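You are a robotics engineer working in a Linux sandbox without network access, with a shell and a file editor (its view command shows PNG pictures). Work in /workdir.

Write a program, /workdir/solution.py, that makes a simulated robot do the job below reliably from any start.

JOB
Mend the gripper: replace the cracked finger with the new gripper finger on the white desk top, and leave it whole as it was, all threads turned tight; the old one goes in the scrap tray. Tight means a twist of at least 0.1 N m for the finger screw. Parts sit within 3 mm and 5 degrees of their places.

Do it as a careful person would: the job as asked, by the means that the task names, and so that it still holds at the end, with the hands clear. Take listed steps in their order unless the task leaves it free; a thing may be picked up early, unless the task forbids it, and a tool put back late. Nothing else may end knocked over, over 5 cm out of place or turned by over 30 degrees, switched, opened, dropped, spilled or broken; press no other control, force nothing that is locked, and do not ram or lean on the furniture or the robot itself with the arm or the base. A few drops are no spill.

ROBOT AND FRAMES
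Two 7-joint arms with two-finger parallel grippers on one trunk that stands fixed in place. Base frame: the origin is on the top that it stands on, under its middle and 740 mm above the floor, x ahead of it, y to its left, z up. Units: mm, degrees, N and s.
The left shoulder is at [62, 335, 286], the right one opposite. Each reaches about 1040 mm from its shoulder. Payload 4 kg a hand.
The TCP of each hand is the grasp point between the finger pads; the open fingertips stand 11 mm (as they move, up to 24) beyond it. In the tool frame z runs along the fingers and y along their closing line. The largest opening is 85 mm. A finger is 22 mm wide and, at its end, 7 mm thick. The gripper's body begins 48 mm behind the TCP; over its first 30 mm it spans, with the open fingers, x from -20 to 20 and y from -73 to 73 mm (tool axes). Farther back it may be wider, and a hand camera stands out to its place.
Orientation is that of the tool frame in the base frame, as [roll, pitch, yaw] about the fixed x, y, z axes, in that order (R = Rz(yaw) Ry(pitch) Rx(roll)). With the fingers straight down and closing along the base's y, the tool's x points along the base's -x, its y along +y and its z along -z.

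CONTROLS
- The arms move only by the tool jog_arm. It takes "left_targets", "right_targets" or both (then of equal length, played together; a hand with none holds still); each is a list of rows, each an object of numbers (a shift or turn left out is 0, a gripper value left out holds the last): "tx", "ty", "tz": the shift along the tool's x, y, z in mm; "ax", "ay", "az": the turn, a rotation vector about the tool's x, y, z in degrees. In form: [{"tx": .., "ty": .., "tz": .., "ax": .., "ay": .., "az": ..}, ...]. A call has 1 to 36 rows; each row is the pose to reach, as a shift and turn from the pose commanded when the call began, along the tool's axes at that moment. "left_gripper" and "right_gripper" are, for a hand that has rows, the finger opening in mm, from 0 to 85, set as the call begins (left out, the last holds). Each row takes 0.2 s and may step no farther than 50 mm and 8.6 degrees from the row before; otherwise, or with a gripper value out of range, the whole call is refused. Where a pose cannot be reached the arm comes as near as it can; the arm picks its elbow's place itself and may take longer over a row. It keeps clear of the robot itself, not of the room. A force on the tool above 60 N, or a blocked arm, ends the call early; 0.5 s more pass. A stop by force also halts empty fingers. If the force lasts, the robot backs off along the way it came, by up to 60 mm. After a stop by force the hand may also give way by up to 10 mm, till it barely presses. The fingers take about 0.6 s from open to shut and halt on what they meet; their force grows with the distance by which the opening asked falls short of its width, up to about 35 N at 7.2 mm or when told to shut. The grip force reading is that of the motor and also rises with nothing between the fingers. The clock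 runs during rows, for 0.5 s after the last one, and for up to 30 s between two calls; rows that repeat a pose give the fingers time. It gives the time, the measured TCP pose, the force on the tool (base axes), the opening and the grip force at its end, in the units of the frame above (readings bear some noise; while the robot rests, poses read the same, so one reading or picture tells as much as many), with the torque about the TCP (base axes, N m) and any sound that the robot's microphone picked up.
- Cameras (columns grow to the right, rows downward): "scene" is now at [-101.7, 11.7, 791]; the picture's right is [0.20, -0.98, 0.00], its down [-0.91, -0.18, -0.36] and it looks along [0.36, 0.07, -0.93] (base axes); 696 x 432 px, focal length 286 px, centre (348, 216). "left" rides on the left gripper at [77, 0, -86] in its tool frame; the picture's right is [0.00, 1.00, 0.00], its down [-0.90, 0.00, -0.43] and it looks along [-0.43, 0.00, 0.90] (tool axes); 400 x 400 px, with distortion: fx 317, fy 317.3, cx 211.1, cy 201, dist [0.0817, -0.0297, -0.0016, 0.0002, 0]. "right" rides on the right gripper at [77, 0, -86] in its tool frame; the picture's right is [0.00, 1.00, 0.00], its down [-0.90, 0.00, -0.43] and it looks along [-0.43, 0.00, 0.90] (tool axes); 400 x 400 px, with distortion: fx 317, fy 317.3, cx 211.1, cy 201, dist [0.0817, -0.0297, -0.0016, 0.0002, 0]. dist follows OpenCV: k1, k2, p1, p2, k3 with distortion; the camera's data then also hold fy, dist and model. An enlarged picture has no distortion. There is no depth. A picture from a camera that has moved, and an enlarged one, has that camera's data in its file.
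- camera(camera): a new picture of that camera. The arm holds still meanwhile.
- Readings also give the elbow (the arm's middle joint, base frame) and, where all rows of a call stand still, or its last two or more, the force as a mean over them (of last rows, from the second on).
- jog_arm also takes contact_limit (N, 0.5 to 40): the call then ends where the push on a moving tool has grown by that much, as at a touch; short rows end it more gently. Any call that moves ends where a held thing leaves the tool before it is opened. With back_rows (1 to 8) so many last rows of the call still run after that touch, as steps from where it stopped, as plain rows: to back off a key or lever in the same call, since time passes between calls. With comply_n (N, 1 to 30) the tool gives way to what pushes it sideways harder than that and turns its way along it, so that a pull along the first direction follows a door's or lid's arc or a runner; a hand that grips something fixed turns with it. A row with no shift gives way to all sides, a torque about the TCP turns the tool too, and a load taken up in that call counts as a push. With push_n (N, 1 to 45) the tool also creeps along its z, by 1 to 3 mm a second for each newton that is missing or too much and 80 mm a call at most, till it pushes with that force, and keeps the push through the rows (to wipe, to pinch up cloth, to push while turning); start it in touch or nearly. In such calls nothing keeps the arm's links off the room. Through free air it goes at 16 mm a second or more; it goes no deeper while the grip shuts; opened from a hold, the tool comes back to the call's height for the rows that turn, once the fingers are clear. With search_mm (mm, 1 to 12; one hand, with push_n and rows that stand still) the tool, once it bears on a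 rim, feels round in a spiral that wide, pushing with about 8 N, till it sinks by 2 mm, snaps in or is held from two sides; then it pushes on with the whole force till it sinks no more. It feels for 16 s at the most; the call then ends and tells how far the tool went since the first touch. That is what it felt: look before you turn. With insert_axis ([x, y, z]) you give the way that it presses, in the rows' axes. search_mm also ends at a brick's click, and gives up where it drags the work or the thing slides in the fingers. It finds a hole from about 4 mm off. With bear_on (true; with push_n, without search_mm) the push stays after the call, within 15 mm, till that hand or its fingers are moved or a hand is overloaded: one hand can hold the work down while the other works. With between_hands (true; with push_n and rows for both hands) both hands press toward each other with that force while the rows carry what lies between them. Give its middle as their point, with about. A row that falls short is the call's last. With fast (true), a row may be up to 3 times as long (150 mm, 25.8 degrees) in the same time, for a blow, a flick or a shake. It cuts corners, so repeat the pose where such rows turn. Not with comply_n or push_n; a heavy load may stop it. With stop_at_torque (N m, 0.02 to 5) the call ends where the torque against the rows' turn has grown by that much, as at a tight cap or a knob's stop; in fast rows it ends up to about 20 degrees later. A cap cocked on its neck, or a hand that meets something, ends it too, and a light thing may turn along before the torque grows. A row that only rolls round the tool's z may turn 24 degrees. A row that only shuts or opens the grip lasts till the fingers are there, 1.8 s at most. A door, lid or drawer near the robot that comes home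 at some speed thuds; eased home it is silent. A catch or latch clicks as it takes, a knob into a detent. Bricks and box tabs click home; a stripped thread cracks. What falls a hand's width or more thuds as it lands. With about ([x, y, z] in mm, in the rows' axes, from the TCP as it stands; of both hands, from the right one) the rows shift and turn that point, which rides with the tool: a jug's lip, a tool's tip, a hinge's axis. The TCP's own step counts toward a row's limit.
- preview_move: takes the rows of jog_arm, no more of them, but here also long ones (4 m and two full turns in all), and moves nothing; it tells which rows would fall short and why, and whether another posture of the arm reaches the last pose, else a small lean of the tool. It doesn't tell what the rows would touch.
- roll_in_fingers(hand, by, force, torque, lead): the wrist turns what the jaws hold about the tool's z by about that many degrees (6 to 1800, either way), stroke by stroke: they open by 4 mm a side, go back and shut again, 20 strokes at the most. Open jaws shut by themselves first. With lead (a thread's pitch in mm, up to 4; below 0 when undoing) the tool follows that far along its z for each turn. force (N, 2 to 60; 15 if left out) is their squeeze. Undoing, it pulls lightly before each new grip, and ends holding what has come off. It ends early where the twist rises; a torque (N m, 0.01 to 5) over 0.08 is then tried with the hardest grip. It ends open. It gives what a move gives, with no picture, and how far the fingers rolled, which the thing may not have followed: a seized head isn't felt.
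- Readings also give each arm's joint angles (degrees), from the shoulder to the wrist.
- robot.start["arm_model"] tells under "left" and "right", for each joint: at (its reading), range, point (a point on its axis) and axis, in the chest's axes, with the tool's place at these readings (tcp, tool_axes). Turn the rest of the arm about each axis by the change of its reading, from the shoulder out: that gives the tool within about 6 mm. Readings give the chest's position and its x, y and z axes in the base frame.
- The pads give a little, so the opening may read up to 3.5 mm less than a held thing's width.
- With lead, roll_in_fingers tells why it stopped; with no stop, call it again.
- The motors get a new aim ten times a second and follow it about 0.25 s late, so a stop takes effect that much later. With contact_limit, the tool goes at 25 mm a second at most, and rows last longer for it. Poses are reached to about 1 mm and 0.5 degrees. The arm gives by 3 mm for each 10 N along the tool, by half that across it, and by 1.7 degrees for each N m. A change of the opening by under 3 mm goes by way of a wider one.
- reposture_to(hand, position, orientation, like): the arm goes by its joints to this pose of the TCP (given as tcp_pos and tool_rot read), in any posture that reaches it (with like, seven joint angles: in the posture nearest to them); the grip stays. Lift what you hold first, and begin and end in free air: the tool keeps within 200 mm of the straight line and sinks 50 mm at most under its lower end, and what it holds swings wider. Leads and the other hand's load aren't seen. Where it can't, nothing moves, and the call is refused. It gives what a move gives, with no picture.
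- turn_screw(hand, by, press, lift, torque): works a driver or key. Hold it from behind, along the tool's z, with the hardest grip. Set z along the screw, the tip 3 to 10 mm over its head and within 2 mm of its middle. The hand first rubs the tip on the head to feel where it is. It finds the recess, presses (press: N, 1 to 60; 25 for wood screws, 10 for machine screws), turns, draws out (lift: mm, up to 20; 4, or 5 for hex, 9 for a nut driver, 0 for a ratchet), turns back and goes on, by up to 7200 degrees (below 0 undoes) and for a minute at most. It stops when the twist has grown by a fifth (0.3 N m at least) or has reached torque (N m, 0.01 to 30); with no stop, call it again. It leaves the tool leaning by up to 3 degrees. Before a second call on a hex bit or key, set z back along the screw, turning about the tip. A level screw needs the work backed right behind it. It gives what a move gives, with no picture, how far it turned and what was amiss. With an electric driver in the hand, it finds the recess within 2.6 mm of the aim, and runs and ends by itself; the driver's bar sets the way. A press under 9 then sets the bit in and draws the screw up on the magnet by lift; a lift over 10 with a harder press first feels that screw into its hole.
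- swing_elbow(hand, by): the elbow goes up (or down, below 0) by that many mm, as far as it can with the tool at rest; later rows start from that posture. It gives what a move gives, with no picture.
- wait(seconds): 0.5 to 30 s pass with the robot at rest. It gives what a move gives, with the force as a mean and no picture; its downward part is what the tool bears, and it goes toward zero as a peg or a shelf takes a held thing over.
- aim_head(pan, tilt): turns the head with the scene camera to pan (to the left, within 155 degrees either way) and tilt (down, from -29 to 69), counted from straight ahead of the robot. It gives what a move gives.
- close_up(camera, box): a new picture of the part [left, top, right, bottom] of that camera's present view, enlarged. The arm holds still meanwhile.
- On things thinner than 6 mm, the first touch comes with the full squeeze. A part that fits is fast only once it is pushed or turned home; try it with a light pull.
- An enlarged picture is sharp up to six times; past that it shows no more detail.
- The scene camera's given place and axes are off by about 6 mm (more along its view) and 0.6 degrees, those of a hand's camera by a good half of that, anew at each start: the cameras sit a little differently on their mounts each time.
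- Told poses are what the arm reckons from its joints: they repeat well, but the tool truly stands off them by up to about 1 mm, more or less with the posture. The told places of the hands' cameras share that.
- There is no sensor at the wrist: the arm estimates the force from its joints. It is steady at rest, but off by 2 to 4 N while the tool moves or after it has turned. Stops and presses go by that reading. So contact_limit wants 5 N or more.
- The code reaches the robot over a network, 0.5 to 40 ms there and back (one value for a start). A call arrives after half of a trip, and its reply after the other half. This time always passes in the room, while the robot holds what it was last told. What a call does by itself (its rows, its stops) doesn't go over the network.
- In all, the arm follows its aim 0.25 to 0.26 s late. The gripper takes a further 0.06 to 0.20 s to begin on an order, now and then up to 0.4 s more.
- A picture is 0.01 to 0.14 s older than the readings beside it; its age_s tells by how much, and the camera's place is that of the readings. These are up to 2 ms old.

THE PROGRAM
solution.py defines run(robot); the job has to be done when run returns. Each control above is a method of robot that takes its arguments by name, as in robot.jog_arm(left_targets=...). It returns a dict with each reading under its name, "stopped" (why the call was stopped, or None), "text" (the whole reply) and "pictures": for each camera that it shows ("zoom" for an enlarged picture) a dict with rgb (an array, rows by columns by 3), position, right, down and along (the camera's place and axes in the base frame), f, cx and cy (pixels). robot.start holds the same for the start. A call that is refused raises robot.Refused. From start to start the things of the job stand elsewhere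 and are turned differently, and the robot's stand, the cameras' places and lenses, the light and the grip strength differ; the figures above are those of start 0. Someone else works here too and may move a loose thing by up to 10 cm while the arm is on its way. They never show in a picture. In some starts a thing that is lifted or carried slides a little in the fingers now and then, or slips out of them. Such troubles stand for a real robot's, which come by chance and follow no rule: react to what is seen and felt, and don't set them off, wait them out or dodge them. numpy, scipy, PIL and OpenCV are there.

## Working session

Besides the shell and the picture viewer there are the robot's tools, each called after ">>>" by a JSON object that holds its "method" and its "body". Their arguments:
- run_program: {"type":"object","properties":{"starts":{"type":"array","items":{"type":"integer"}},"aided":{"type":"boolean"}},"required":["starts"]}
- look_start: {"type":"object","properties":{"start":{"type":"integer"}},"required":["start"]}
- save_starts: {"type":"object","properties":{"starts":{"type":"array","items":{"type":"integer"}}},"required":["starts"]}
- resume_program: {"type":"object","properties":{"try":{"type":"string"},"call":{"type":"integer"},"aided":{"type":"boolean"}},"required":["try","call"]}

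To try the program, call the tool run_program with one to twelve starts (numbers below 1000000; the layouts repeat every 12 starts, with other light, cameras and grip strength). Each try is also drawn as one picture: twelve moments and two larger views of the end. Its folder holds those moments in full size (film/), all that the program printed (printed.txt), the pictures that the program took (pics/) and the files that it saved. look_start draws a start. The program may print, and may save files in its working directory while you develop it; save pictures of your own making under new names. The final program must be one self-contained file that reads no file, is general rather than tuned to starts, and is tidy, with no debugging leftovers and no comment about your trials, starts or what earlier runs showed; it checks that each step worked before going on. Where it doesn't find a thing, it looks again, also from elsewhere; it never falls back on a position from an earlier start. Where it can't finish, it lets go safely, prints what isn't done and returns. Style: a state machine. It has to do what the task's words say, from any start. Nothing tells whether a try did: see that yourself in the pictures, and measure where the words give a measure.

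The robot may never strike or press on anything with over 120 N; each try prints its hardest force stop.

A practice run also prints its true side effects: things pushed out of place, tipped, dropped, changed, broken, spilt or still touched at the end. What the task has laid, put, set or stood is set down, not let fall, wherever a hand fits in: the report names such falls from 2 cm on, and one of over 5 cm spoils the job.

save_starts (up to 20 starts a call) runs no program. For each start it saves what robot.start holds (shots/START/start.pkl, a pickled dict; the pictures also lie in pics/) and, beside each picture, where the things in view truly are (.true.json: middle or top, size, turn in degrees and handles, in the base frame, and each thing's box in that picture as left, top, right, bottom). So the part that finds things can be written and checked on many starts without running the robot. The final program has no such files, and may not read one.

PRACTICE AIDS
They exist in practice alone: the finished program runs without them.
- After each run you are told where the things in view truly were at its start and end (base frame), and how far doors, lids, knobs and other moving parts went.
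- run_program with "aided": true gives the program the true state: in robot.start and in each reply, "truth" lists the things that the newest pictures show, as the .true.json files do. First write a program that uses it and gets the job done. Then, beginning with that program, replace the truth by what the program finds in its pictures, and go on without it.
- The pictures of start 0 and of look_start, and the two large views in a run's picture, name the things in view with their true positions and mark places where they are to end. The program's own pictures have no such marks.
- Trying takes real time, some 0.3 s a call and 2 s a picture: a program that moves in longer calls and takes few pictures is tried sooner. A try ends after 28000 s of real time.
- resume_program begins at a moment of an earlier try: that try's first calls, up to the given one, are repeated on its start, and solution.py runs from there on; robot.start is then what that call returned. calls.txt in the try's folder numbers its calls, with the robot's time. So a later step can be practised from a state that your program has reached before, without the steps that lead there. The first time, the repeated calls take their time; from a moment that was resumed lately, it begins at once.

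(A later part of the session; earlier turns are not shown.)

>>> {"method": "run_program", "body": {"starts": [48,49,50,53,54,55,57,58], "aided": true}}

```text
start 48: the program ran to its end; ended at 1460 s after 693 calls; force stops 0; side effects: none; picture: runs/045_start48/film.png
truly, at the start (base frame, mm): gripper finger middle [174.0, -121.0, 35.0], turned 86.0 degrees; gripper finger middle [110.0, -29.0, 109.0], turned -90.0 degrees; cracked finger middle [110.0, 69.0, 109.0], turned 90.0 degrees; scrap tray top [45.0, -176.0, 4.0], turned 39.0 degrees; screw holder middle [247.0, 50.0, 7.0], turned 54.0 degrees
truly, at the end (base frame, mm): gripper finger middle [174.0, -121.0, 35.0], turned 86.0 degrees; gripper finger middle [110.0, -29.0, 109.0], turned -90.0 degrees; finger screw middle [110.0, -27.0, 77.0], turned 90.0 degrees; finger screw middle [110.0, -49.0, 77.0], turned 90.0 degrees; finger screw middle [225.0, -22.0, 9.0], turned -93.0 degrees; cracked finger middle [234.0, -40.0, 35.0], turned 119.0 degrees; scrap tray top [45.0, -176.0, 4.0], turned 39.0 degrees
== rise call 0 t 0 cpu 1
== survey call 4 t 18 cpu 1
== calibrate call 12 t 19 cpu 2
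CAL left [110.2  70.   74. ] yaw 90.3 tilt 0 [-1.86 -3.06  0.84 -0.38 -0.24 -0.01]
CAL right [108.9  68.1  74. ] yaw 90.1 tilt 0 [ 2.06  0.68 -1.81 -0.19  0.06 -0.11]
== pick_driver call 37 t 80 cpu 6
== pass_driver call 47 t 104 cpu 7
== undo_screws call 56 t 124 cpu 8
TIP [ -1.37   0.16 157.2 ] azimuth 90.1237693670553
AIM 0 [-0.12  0.29  0.  ]
AIM 1 [0.06 0.07 0.  ]
== take_old_finger call 211 t 467 cpu 9
== scrap_old_finger call 223 t 486 cpu 11
scrap_old_finger: the tray is nowhere to be seen
== recover call 304 t 640 cpu 16
== scrap_old_finger call 304 t 640 cpu 16
scrap_old_finger: the tray is nowhere to be seen
== recover call 356 t 748 cpu 18
== scrap_old_finger call 356 t 748 cpu 18
scrap_old_finger: the tray is nowhere to be seen
== recover call 408 t 856 cpu 21
== scrap_old_finger call 408 t 856 cpu 21
scrap_old_finger: the tray is nowhere to be seen
== recover call 460 t 963 cpu 24
== scrap_old_finger call 460 t 963 cpu 24
scrap_old_finger: the tray is nowhere to be seen
== recover call 512 t 1071 cpu 26
== scrap_old_finger call 512 t 1071 cpu 26
scrap_old_finger: the tray is nowhere to be seen
== recover call 564 t 1179 cpu 29
== scrap_old_finger call 564 t 1179 cpu 29
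scrap_old_finger: the tray is nowhere to be seen
== recover call 616 t 1287 cpu 32
== scrap_old_finger call 616 t 1287 cpu 32
scrap_old_finger: the tray is nowhere to be seen
== recover call 668 t 1395 cpu 35
== give_up call 668 t 1395 cpu 35
== pass_driver_back call 674 t 1414 cpu 35
== lay_driver call 685 t 1440 cpu 36
== give_up call 692 t 1453 cpu 36
Not done: put the cracked finger in the scrap tray; fit the new finger; align the new finger; put both screws in the new finger; tighten both screws; check the work.
end call 693 t 1459.6

start 49: the program ran to its end; ended at 677 s after 355 calls; force stops 0; side effects: none; picture: runs/045_start49/film.png
truly, at the start (base frame, mm): gripper finger middle [44.0, 112.0, 35.0], turned -66.0 degrees; gripper finger middle [190.0, 29.0, 109.0], turned 90.0 degrees; cracked finger middle [190.0, -69.0, 109.0], turned -90.0 degrees; scrap tray top [213.0, 232.0, 4.0], turned -92.0 degrees; leaflet middle [464.0, -40.0, 133.0], turned -83.0 degrees; tape measure middle [760.0, 440.0, 33.0], turned 115.0 degrees; scrap tray middle [213.0, 232.0, 14.0], turned -92.0 degrees; cross screwdriver middle [209.0, -229.0, 15.0], turned -33.0 degrees
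truly, at the end (base frame, mm): gripper finger middle [190.0, -69.0, 109.0], turned -90.0 degrees; gripper finger middle [190.0, 29.0, 109.0], turned 90.0 degrees; finger screw middle [190.0, -67.0, 82.0], turned -61.0 degrees; finger screw middle [190.0, -89.0, 82.0], turned 46.0 degrees; cracked finger middle [213.0, 230.0, 39.0], turned -31.0 degrees; scrap tray top [213.0, 232.0, 4.0], turned -92.0 degrees; cross screwdriver middle [195.0, 396.0, 8.0], turned -34.0 degrees; leaflet middle [464.0, -40.0, 133.0], turned -83.0 degrees; safety goggles middle [530.0, -460.0, 37.0], turned -105.0 degrees
== rise call 0 t 0 cpu 0
== survey call 5 t 20 cpu 0
== calibrate call 13 t 21 cpu 3
CAL right [190.4 -70.3  74. ] yaw -90.2 tilt 0 [-4.04  0.44 -3.99  0.16 -0.1   0.15]
CAL left [190.6 -69.8  74. ] yaw -90.4 tilt 0 [-2.69 -1.12 -3.26  0.06  0.22  0.25]
== pick_driver call 40 t 83 cpu 6
== pass_driver call 50 t 103 cpu 8
== undo_screws call 59 t 121 cpu 8
TIP [  2.18  -2.07 156.07] azimuth -90.37275361852699
AIM 0 [0.67 0.13 0.  ]
AIM 1 [ 0.24 -0.07  0.  ]
undo_screws: the screwdriver does not find the recess
== recover call 165 t 338 cpu 9
== undo_screws call 166 t 339 cpu 9
TIP [ -4.77   0.14 156.13] azimuth -90.37275361852699
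AIM 1 [ 0.21 -0.37  0.  ]
== take_old_finger call 236 t 483 cpu 10
take_old_finger: the screwdriver has slipped out of the fingers
== recover call 237 t 489 cpu 11
== find_lost call 238 t 490 cpu 11
== take_old_finger call 270 t 541 cpu 13
== scrap_old_finger call 281 t 560 cpu 14
short -0.5000000000000002
== take_new_finger call 290 t 573 cpu 15
== fit_new_finger call 301 t 590 cpu 16
short -0.19999999999998863
== align_new_finger call 308 t 600 cpu 17
holes [[-0.18  0.4   0.  ]
 [-0.31  0.42  0.  ]] [0.61 0.59]
== take_screw call 311 t 608 cpu 17
heads [[ 1.73 -0.68  8.  ]
 [ 1.24 -0.96  8.  ]] [0.56 0.44]
== set_screw call 323 t 628 cpu 18
try 0 0 0.20000000000000284
in -0.7000000000000042
== take_screw call 332 t 640 cpu 18
heads [[ 2.49  1.6   8.  ]
 [ 0.35 -0.09  8.  ]] [0.14 0.4 ]
== set_screw call 343 t 652 cpu 19
try 0 0 -0.5
in -1.5000000000000022
== pick_driver call 353 t 664 cpu 19
pick_driver: no arm can reach to the screwdriver
== recover call 353 t 664 cpu 20
== pick_driver call 353 t 664 cpu 20
pick_driver: no arm can reach to the screwdriver
== recover call 353 t 664 cpu 20
== pick_driver call 353 t 664 cpu 20
pick_driver: no arm can reach to the screwdriver
== recover call 353 t 664 cpu 21
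== pick_driver call 353 t 664 cpu 21
pick_driver: no arm can reach to the screwdriver
== recover call 353 t 664 cpu 21
== pick_driver call 353 t 664 cpu 21
pick_driver: no arm can reach to the screwdriver
== recover call 353 t 664 cpu 22
== pick_driver call 353 t 664 cpu 22
pick_driver: no arm can reach to the screwdriver
== recover call 353 t 664 cpu 23
== pick_driver call 353 t 664 cpu 23
pick_driver: no arm can reach to the screwdriver
== recover call 353 t 664 cpu 23
== give_up call 353 t 664 cpu 23
Not done: tighten both screws; check the work; put the screwdriver back.
end call 355 t 677.4

start 50: the program ran to its end; ended at 969 s after 424 calls; force stops 0; side effects: none; picture: runs/045_start50/film.png
truly, at the start (base frame, mm): gripper finger middle [116.0, -109.0, 35.0], turned -176.0 degrees; gripper finger middle [190.0, -171.0, 109.0], turned 90.0 degrees; cracked finger middle [190.0, -269.0, 109.0], turned -90.0 degrees; scrap tray top [246.0, 14.0, 4.0], turned -85.0 degrees; safety goggles middle [530.0, -660.0, 37.0], turned -105.0 degrees; leaflet middle [485.0, -238.0, 133.0], turned -83.0 degrees; scrap tray middle [246.0, 14.0, 14.0], turned -85.0 degrees; cross screwdriver middle [189.0, -438.0, 15.0], turned -2.0 degrees
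truly, at the end (base frame, mm): gripper finger middle [116.0, -109.0, 35.0], turned -176.0 degrees; gripper finger middle [190.0, -171.0, 109.0], turned 90.0 degrees; finger screw middle [309.0, -392.0, 9.0], turned -1.0 degrees; finger screw middle [309.0, -415.0, 9.0], turned 2.0 degrees; cracked finger middle [308.0, -394.0, 35.0], turned -90.0 degrees; scrap tray top [246.0, 14.0, 4.0], turned -85.0 degrees; cross screwdriver middle [186.0, -443.0, 15.0], turned -3.0 degrees
no way there; nothing moved
   REFUSED reposture_to reposture_to was refused: it found no way there; nothing moved
   REFUSED reposture_to reposture_to was refused: it found no way there; nothing moved
   REFUSED reposture_to reposture_to was refused: it found no way there; nothing moved
   REFUSED reposture_to reposture_to was refused: it found no way there; nothing moved
calibrate: no clear way for the left arm
== recover call 65 t 133 cpu 7
== calibrate call 65 t 133 cpu 7
   REFUSED reposture_to reposture_to was refused: it found no way there; nothing moved
   REFUSED reposture_to reposture_to was refused: it found no way there; nothing moved
   REFUSED reposture_to reposture_to was refused: it found no way there; nothing moved
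   REFUSED reposture_to reposture_to was refused: it found no way there; nothing moved
   REFUSED reposture_to reposture_to was refused: it found no way there; nothing moved
   REFUSED reposture_to reposture_to was refused: it found no way there; nothing moved
   REFUSED reposture_to reposture_to was refused: it found no way there; nothing moved
   REFUSED reposture_to reposture_to was refused: it found no way there; nothing moved
   REFUSED reposture_to reposture_to was refused: it found no way there; nothing moved
calibrate: no clear way for the left arm
== recover call 83 t 171 cpu 8
== calibrate call 83 t 171 cpu 8
== pick_driver call 83 t 171 cpu 8
== pass_driver call 93 t 186 cpu 9
== undo_screws call 104 t 212 cpu 9
TIP [  0.81   0.51 155.5 ] azimuth -49.87703106105829
AIM 0 [0.48 0.01 0.  ]
AIM 1 [ 0.48 -0.07  0.  ]
== take_old_finger call 253 t 540 cpu 11
== stop_over call 264 t 584 cpu 64
== take_old_finger call 271 t 593 cpu 64
== stop_over call 280 t 631 cpu 123
== take_old_finger call 286 t 639 cpu 123
== stop_over call 295 t 677 cpu 181
== take_old_finger call 301 t 685 cpu 181
== stop_over call 310 t 723 cpu 237
== pass_driver_back call 316 t 730 cpu 238
== lay_driver call 327 t 755 cpu 238
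== take_old_finger call 335 t 775 cpu 238
== stop_over call 344 t 818 cpu 295
== take_old_finger call 351 t 826 cpu 296
== stop_over call 360 t 864 cpu 357
== take_old_finger call 366 t 872 cpu 357
== stop_over call 375 t 911 cpu 416
== take_old_finger call 381 t 920 cpu 417
== stop_over call 390 t 958 cpu 480
== give_up call 396 t 966 cpu 481
Not done: put the cracked finger in the scrap tray; fit the new finger; align the new finger; put both screws in the new finger; tighten both screws; check the work.
end call 397 t 969.4

start 53: the program ran to its end; ended at 1053 s after 574 calls; force stops 0; side effects: none; picture: runs/045_start53/film.png
truly, at the start (base frame, mm): gripper finger middle [79.0, 186.0, 35.0], turned -1.0 degrees; gripper finger middle [190.0, 29.0, 109.0], turned 90.0 degrees; cracked finger middle [190.0, -69.0, 109.0], turned -90.0 degrees; scrap tray top [242.0, 201.0, 4.0], turned -80.0 degrees; leaflet middle [479.0, -56.0, 133.0], turned -83.0 degrees; cross screwdriver middle [239.0, -158.0, 15.0], turned 26.0 degrees; tape measure middle [760.0, 440.0, 33.0], turned 115.0 degrees; scrap tray middle [242.0, 201.0, 14.0], turned -80.0 degrees
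truly, at the end (base frame, mm): gripper finger middle [190.0, -69.0, 109.0], turned -90.0 degrees; gripper finger middle [190.0, 29.0, 109.0], turned 90.0 degrees; finger screw middle [190.0, 27.0, 77.0], turned -90.0 degrees; finger screw middle [190.0, 49.0, 77.0], turned -90.0 degrees; finger screw middle [190.0, -67.0, 77.0], turned -96.0 degrees; finger screw middle [190.0, -89.0, 78.0], turned -152.0 degrees; cracked finger middle [241.0, 201.0, 39.0], turned -30.0 degrees; scrap tray top [242.0, 201.0, 4.0], turned -80.0 degrees
== rise call 0 t 0 cpu 1
== survey call 5 t 20 cpu 1
== calibrate call 13 t 21 cpu 3
CAL right [190.6 -69.1  74. ] yaw -90.3 tilt 0 [ 1.08 -1.53  4.43  0.09 -0.09 -0.04]
CAL left [190.3 -69.9  74. ] yaw -90.2 tilt 0 [-1.28 -0.18 -7.1  -0.12 -0.03  0.03]
== pick_driver call 39 t 83 cpu 6
== pass_driver call 49 t 107 cpu 8
== undo_screws call 59 t 135 cpu 8
TIP [  1.12   0.24 155.7 ] azimuth -10.34926050752344
AIM 0 [-0.31 -0.    0.  ]
AIM 1 [ 0.14 -0.29  0.  ]
undo_screws: the screwdriver does not find the recess
== recover call 219 t 472 cpu 10
== undo_screws call 220 t 473 cpu 10
TIP [  8.69   0.38 155.36] azimuth -10.34926050752344
AIM 1 [-0.22  0.04  0.  ]
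== take_old_finger call 256 t 533 cpu 10
== scrap_old_finger call 268 t 552 cpu 11
short 0.21111260566398382
== take_new_finger call 276 t 562 cpu 12
== fit_new_finger call 285 t 571 cpu 12
short 2.2933982822017924
== align_new_finger call 292 t 582 cpu 13
holes [[3.7  0.15 0.  ]
 [3.81 0.14 0.  ]] [0.54 0.5 ]
holes [[0.27 0.   0.  ]
 [0.42 0.06 0.  ]] [0.63 0.56]
== take_screw call 305 t 595 cpu 13
heads [[4.22 0.89 8.  ]
 [4.2  0.62 8.  ]] [0.69 0.49]
== set_screw call 317 t 610 cpu 14
try 0 0 0.17785127858870356
in -1.2221487214112878
== take_screw call 326 t 621 cpu 14
heads [[ 5.84 -0.01  8.  ]
 [ 2.74  0.78  8.  ]] [0.11 0.46]
== set_screw call 339 t 640 cpu 15
try 0 0 0.10665435050607641
in -0.6933456494939227
== tighten_screws call 348 t 651 cpu 15
TIP [ 14.49   0.03 155.13] azimuth -30.34926050752344
AIM 1 [ 0.04 -0.13  0.  ]
AIM 0 [ 0.06 -0.18  0.  ]
tighten_screws: the screwdriver does not find the recess
== recover call 429 t 812 cpu 16
== tighten_screws call 430 t 813 cpu 16
TIP [ 19.47  -0.27 155.28] azimuth -30.34926050752344
AIM 0 [-0.49 -0.13  0.  ]
tighten_screws: the screwdriver does not find the recess
== recover call 462 t 867 cpu 17
== tighten_screws call 463 t 868 cpu 17
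TIP [ 24.27   0.64 156.08] azimuth 49.65073949247656
AIM 0 [0.08 0.17 0.  ]
AIM 1 [-0.02  0.34  0.  ]
== pass_driver_back call 544 t 1008 cpu 17
pass_driver_back: the screwdriver has slipped out of the fingers
== recover call 545 t 1011 cpu 18
== find_lost call 546 t 1012 cpu 18
== retrieve_driver call 551 t 1012 cpu 18
== lay_driver call 560 t 1027 cpu 19
== inspect call 568 t 1046 cpu 20
== leave call 574 t 1053 cpu 21
The gripper is mended.
end call 574 t 1052.9

start 54: the program ran to its end; ended at 953 s after 491 calls; force stops 0; side effects: none; picture: runs/045_start54/film.png
truly, at the start (base frame, mm): gripper finger middle [126.0, 57.0, 35.0], turned -124.0 degrees; gripper finger middle [190.0, -71.0, 109.0], turned 90.0 degrees; cracked finger middle [190.0, -169.0, 109.0], turned -90.0 degrees; scrap tray top [253.0, 94.0, 4.0], turned 113.0 degrees; leaflet middle [499.0, -184.0, 133.0], turned -101.0 degrees; safety goggles middle [530.0, -560.0, 37.0], turned -105.0 degrees; cross screwdriver middle [226.0, -271.0, 15.0], turned -25.0 degrees; leaflet middle [841.0, -120.0, 133.0], turned 90.0 degrees; scrap tray middle [253.0, 94.0, 14.0], turned 113.0 degrees
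truly, at the end (base frame, mm): gripper finger middle [190.0, -169.0, 109.0], turned -90.0 degrees; gripper finger middle [190.0, -71.0, 109.0], turned 90.0 degrees; cracked finger middle [253.0, 95.0, 39.0], turned -60.0 degrees; scrap tray top [253.0, 93.0, 4.0], turned 113.0 degrees
crap_old_finger call 224 t 489 cpu 12
short 0.11111260566397752
== take_new_finger call 232 t 499 cpu 13
== fit_new_finger call 241 t 511 cpu 13
short 1.0999999999999943
== align_new_finger call 248 t 521 cpu 14
holes [[1.44 0.24 0.  ]
 [1.52 0.22 0.  ]] [0.6  0.57]
holes [[0.03 0.1  0.  ]
 [0.09 0.07 0.  ]] [0.63 0.56]
== take_screw call 261 t 532 cpu 14
heads [[1.27 0.24 8.  ]
 [1.07 0.41 8.  ]] [0.57 0.45]
== set_screw call 274 t 551 cpu 15
try 0 0 0.0
in -2.099999999999992
== take_screw call 283 t 563 cpu 16
heads [[ 3.02 -0.6   8.  ]
 [ 1.32  0.49  8.  ]] [0.12 0.42]
== set_screw call 295 t 577 cpu 17
try 0 0 -0.22595164192538883
in -0.4259516419253946
== tighten_screws call 304 t 588 cpu 17
TIP [  1.44   0.83 155.39] azimuth -9.933589779147752
AIM 1 [0.18 0.05 0.  ]
AIM 0 [-0.08  0.14  0.  ]
AIM 1 [ 0.41 -0.15  0.  ]
== pass_driver_back call 447 t 896 cpu 18
== lay_driver call 457 t 922 cpu 18
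   REFUSED reposture_to reposture_to was refused: it found no way there; nothing moved
   REFUSED reposture_to reposture_to was refused: it found no way there; nothing moved
   REFUSED reposture_to reposture_to was refused: it found no way there; nothing moved
   REFUSED reposture_to reposture_to was refused: it found no way there; nothing moved
   REFUSED reposture_to reposture_to was refused: it found no way there; nothing moved
   REFUSED reposture_to reposture_to was refused: it found no way there; nothing moved
   REFUSED reposture_to reposture_to was refused: it found no way there; nothing moved
   REFUSED reposture_to reposture_to was refused: it found no way there; nothing moved
   REFUSED reposture_to reposture_to was refused: it found no way there; nothing moved
   REFUSED reposture_to reposture_to was refused: it found no way there; nothing moved
   REFUSED reposture_to reposture_to was refused: it found no way there; nothing moved
   REFUSED reposture_to reposture_to was refused: it found no way there; nothing moved
   REFUSED reposture_to reposture_to was refused: it found no way there; nothing moved
   REFUSED reposture_to reposture_to was refused: it found no way there; nothing moved
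   REFUSED reposture_to reposture_to was refused: it found no way there; nothing moved
   REFUSED reposture_to reposture_to was refused: it found no way there; nothing moved
   REFUSED reposture_to reposture_to was refused: it found no way there; nothing moved
== inspect call 467 t 948 cpu 19
== leave call 474 t 952 cpu 20
The gripper is mended.
end call 474 t 952.5

start 55: the program ran to its end; ended at 932 s after 470 calls; force stops 0; side effects: none; picture: runs/045_start55/film.png
truly, at the start (base frame, mm): gripper finger middle [83.0, 78.0, 35.0], turned -1.0 degrees; gripper finger middle [140.0, -21.0, 109.0], turned 90.0 degrees; cracked finger middle [140.0, -119.0, 109.0], turned -90.0 degrees; scrap tray top [208.0, 186.0, 4.0], turned -101.0 degrees; leaflet middle [442.0, -60.0, 133.0], turned -80.0 degrees; scrap tray middle [208.0, 186.0, 14.0], turned -101.0 degrees; safety goggles middle [480.0, -510.0, 37.0], turned -105.0 degrees; tape measure middle [710.0, 390.0, 33.0], turned 115.0 degrees
truly, at the end (base frame, mm): gripper finger middle [140.0, -119.0, 109.0], turned -90.0 degrees; gripper finger middle [140.0, -21.0, 109.0], turned 90.0 degrees; finger screw middle [140.0, -23.0, 77.0], turned -90.0 degrees; finger screw middle [140.0, -117.0, 77.0], turned 112.0 degrees; finger screw middle [140.0, -139.0, 77.0], turned -156.0 degrees; cracked finger middle [206.0, 186.0, 39.0], turned -30.0 degrees; scrap tray top [208.0, 186.0, 4.0], turned -101.0 degrees
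== rise call 0 t 0 cpu 1
== survey call 4 t 18 cpu 1
== calibrate call 12 t 20 cpu 3
CAL right [ 139.8 -118.    74. ] yaw -90.2 tilt 0 [-0.12 -0.74 -7.34  0.03  0.07  0.02]
CAL left [ 140.4 -120.5   74. ] yaw -89.8 tilt 0 [ 2.35  2.18  2.22 -0.38  0.04 -0.15]
== pick_driver call 37 t 80 cpu 6
== pass_driver call 47 t 103 cpu 8
== undo_screws call 57 t 133 cpu 8
TIP [  0.2    0.29 156.2 ] azimuth 9.775684510510288
AIM 0 [ 0.12 -0.06  0.  ]
AIM 1 [-0.15  0.06  0.  ]
== take_old_finger call 208 t 467 cpu 9
== scrap_old_finger call 219 t 482 cpu 11
short 0.11111260566397574
== take_new_finger call 227 t 493 cpu 11
== stop_over call 236 t 509 cpu 20
== take_new_finger call 243 t 519 cpu 20
== fit_new_finger call 252 t 529 cpu 21
short -0.09999999999999432
== align_new_finger call 259 t 537 cpu 21
holes [[-0.28  0.19  0.  ]
 [-0.37  0.2   0.  ]] [0.63 0.55]
== take_screw call 261 t 539 cpu 21
heads [[ 3.   -0.04  8.  ]
 [ 2.45  0.13  8.  ]] [0.73 0.54]
== set_screw call 273 t 553 cpu 22
try 0 0 0.17835129250677623
in -0.3216487074932268
== take_screw call 282 t 564 cpu 22
heads [[ 6.07  0.29  8.  ]
 [ 1.99 -0.37  8.  ]] [0.11 0.53]
== set_screw call 295 t 584 cpu 23
try 0 0 -0.3640295460492534
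in -0.46402954604924695
== tighten_screws call 304 t 594 cpu 23
TIP [  0.28  -0.35 155.8 ] azimuth 9.775684510510288
AIM 1 [ 0.31 -0.23  0.  ]
AIM 0 [ 0.11 -0.34  0.  ]
AIM 1 [ 0.45 -0.38  0.  ]
== pass_driver_back call 447 t 896 cpu 24
== lay_driver call 455 t 910 cpu 25
== inspect call 464 t 928 cpu 25
== leave call 470 t 932 cpu 26
The gripper is mended.
end call 470 t 932.0

start 57: the program ran to its end; ended at 926 s after 457 calls; force stops 0; side effects: none; picture: runs/045_start57/film.png
truly, at the start (base frame, mm): gripper finger middle [98.0, 194.0, 35.0], turned 15.0 degrees; gripper finger middle [190.0, 29.0, 109.0], turned 90.0 degrees; cracked finger middle [190.0, -69.0, 109.0], turned -90.0 degrees; scrap tray top [243.0, 173.0, 4.0], turned -105.0 degrees; leaflet middle [460.0, -114.0, 133.0], turned -98.0 degrees; tape measure middle [760.0, 440.0, 33.0], turned 115.0 degrees; cross screwdriver middle [210.0, -186.0, 15.0], turned -13.0 degrees; scrap tray middle [243.0, 173.0, 14.0], turned -105.0 degrees
truly, at the end (base frame, mm): gripper finger middle [190.0, -69.0, 109.0], turned -90.0 degrees; gripper finger middle [190.0, 29.0, 109.0], turned 90.0 degrees; finger screw middle [190.0, -67.0, 77.0], turned -75.0 degrees; finger screw middle [190.0, -89.0, 77.0], turned -161.0 degrees; cracked finger middle [248.0, 173.0, 39.0], turned -30.0 degrees; scrap tray top [243.0, 173.0, 4.0], turned -105.0 degrees; leaflet middle [460.0, -114.0, 133.0], turned -98.0 degrees; safety goggles middle [530.0, -460.0, 37.0], turned -105.0 degrees
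== rise call 0 t 0 cpu 0
== survey call 4 t 18 cpu 0
== calibrate call 12 t 19 cpu 4
CAL right [190.1 -69.6  74. ] yaw -90.0 tilt 0 [ 0.7  -4.02 -1.92 -0.09  0.47  0.18]
CAL left [189.5 -69.6  74. ] yaw -89.9 tilt 0 [-0.87  0.53 -3.59 -0.42 -0.    0.06]
== pick_driver call 38 t 85 cpu 7
== pass_driver call 48 t 104 cpu 9
== undo_screws call 58 t 125 cpu 9
TIP [ -0.51   0.9  156.2 ] azimuth -89.9027651977782
AIM 0 [-0.1  -0.09  0.  ]
AIM 1 [0.1  0.07 0.  ]
== take_old_finger call 212 t 470 cpu 11
== scrap_old_finger call 223 t 490 cpu 13
short -6.661338147750939e-16
== take_new_finger call 231 t 500 cpu 14
== fit_new_finger call 241 t 516 cpu 15
short -0.30000000000001137
== align_new_finger call 248 t 527 cpu 15
holes [[-0.18 -0.23  0.  ]
 [-0.28 -0.16  0.  ]] [0.61 0.54]
== take_screw call 250 t 528 cpu 15
heads [[ 2.47 -0.    8.  ]
 [ 2.37 -0.21  8.  ]] [0.63 0.53]
== set_screw call 262 t 541 cpu 16
try 0 0 0.4000000000000055
in 0.5
== take_screw call 271 t 553 cpu 16
heads [[ 2.92  1.6   8.  ]
 [ 1.88 -0.12  8.  ]] [0.12 0.48]
== set_screw call 282 t 565 cpu 17
try 0 0 0.29999999999999716
in -0.2999999999999994
== tighten_screws call 291 t 577 cpu 18
TIP [ -0.84   1.15 155.49] azimuth -89.9027651977782
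AIM 1 [0.1 0.1 0. ]
AIM 0 [-0.07  0.1   0.  ]
AIM 1 [-0.82  0.89  0.  ]
== pass_driver_back call 434 t 884 cpu 19
== lay_driver call 443 t 908 cpu 19
== inspect call 451 t 924 cpu 20
== leave call 457 t 926 cpu 21
The gripper is mended.
end call 457 t 926.1

start 58: the program ran to its end; ended at 984 s after 454 calls; force stops 0; side effects: none; picture: runs/045_start58/film.png
truly, at the start (base frame, mm): gripper finger middle [193.0, -88.0, 35.0], turned 63.0 degrees; gripper finger middle [110.0, -29.0, 109.0], turned -90.0 degrees; cracked finger middle [110.0, 69.0, 109.0], turned 90.0 degrees; scrap tray top [41.0, -184.0, 4.0], turned -178.0 degrees; screw holder middle [266.0, -21.0, 7.0], turned 93.0 degrees
truly, at the end (base frame, mm): gripper finger middle [110.0, 69.0, 109.0], turned 90.0 degrees; gripper finger middle [110.0, -29.0, 109.0], turned -90.0 degrees; finger screw middle [110.0, -27.0, 77.0], turned 90.0 degrees; finger screw middle [110.0, -49.0, 77.0], turned 90.0 degrees; cracked finger middle [42.0, -185.0, 39.0], turned -151.0 degrees; scrap tray top [41.0, -184.0, 4.0], turned -178.0 degrees; cross screwdriver middle [236.0, 222.0, 15.0], turned -147.0 degrees
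== rise call 0 t 0 cpu 0
== survey call 5 t 20 cpu 0
== calibrate call 13 t 21 cpu 2
CAL left [110.1  69.3  74. ] yaw 90.5 tilt 0 [ 3.47 -0.81 -1.98  0.08 -0.14 -0.25]
CAL right [111.3  69.1  74. ] yaw 90.1 tilt 0 [ 4.18  0.34  1.84 -0.37 -0.05 -0.17]
== pick_driver call 38 t 87 cpu 5
== pass_driver call 48 t 110 cpu 7
== undo_screws call 57 t 130 cpu 7
TIP [  2.43   3.15 157.04] azimuth 90.0618793260997
AIM 0 [-0.12  0.02  0.  ]
AIM 1 [-0.16  0.46  0.  ]
== take_old_finger call 204 t 460 cpu 9
== scrap_old_finger call 216 t 479 cpu 11
short 1.4654943925052066e-14
== take_new_finger call 224 t 494 cpu 11
== fit_new_finger call 233 t 510 cpu 13
short -0.5
== align_new_finger call 240 t 518 cpu 13
holes [[-0.11 -0.15  0.  ]
 [-0.21 -0.14  0.  ]] [0.6  0.56]
== take_screw call 242 t 523 cpu 13
heads [[-0.69 -1.14  8.  ]
 [-0.2  -0.94  8.  ]] [0.47 0.35]
== set_screw call 256 t 561 cpu 14
try 0 0 -0.5000000000000002
in -0.7999999999999976
== take_screw call 265 t 576 cpu 14
heads [[ 1.82 -1.62  8.  ]
 [-0.19 -0.94  8.  ]] [0.09 0.34]
== set_screw call 278 t 616 cpu 15
try 0 0 -0.09999999999999432
in -0.5999999999999943
== tighten_screws call 287 t 631 cpu 16
TIP [  2.51   1.58 156.48] azimuth 90.0618793260997
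AIM 1 [-0.02  0.68  0.  ]
AIM 0 [-0.07 -0.19  0.  ]
AIM 1 [0.07 0.17 0.  ]
== pass_driver_back call 431 t 939 cpu 17
== lay_driver call 441 t 963 cpu 17
== inspect call 448 t 977 cpu 17
== leave call 454 t 983 cpu 18
The gripper is mended.
end call 454 t 983.3
```

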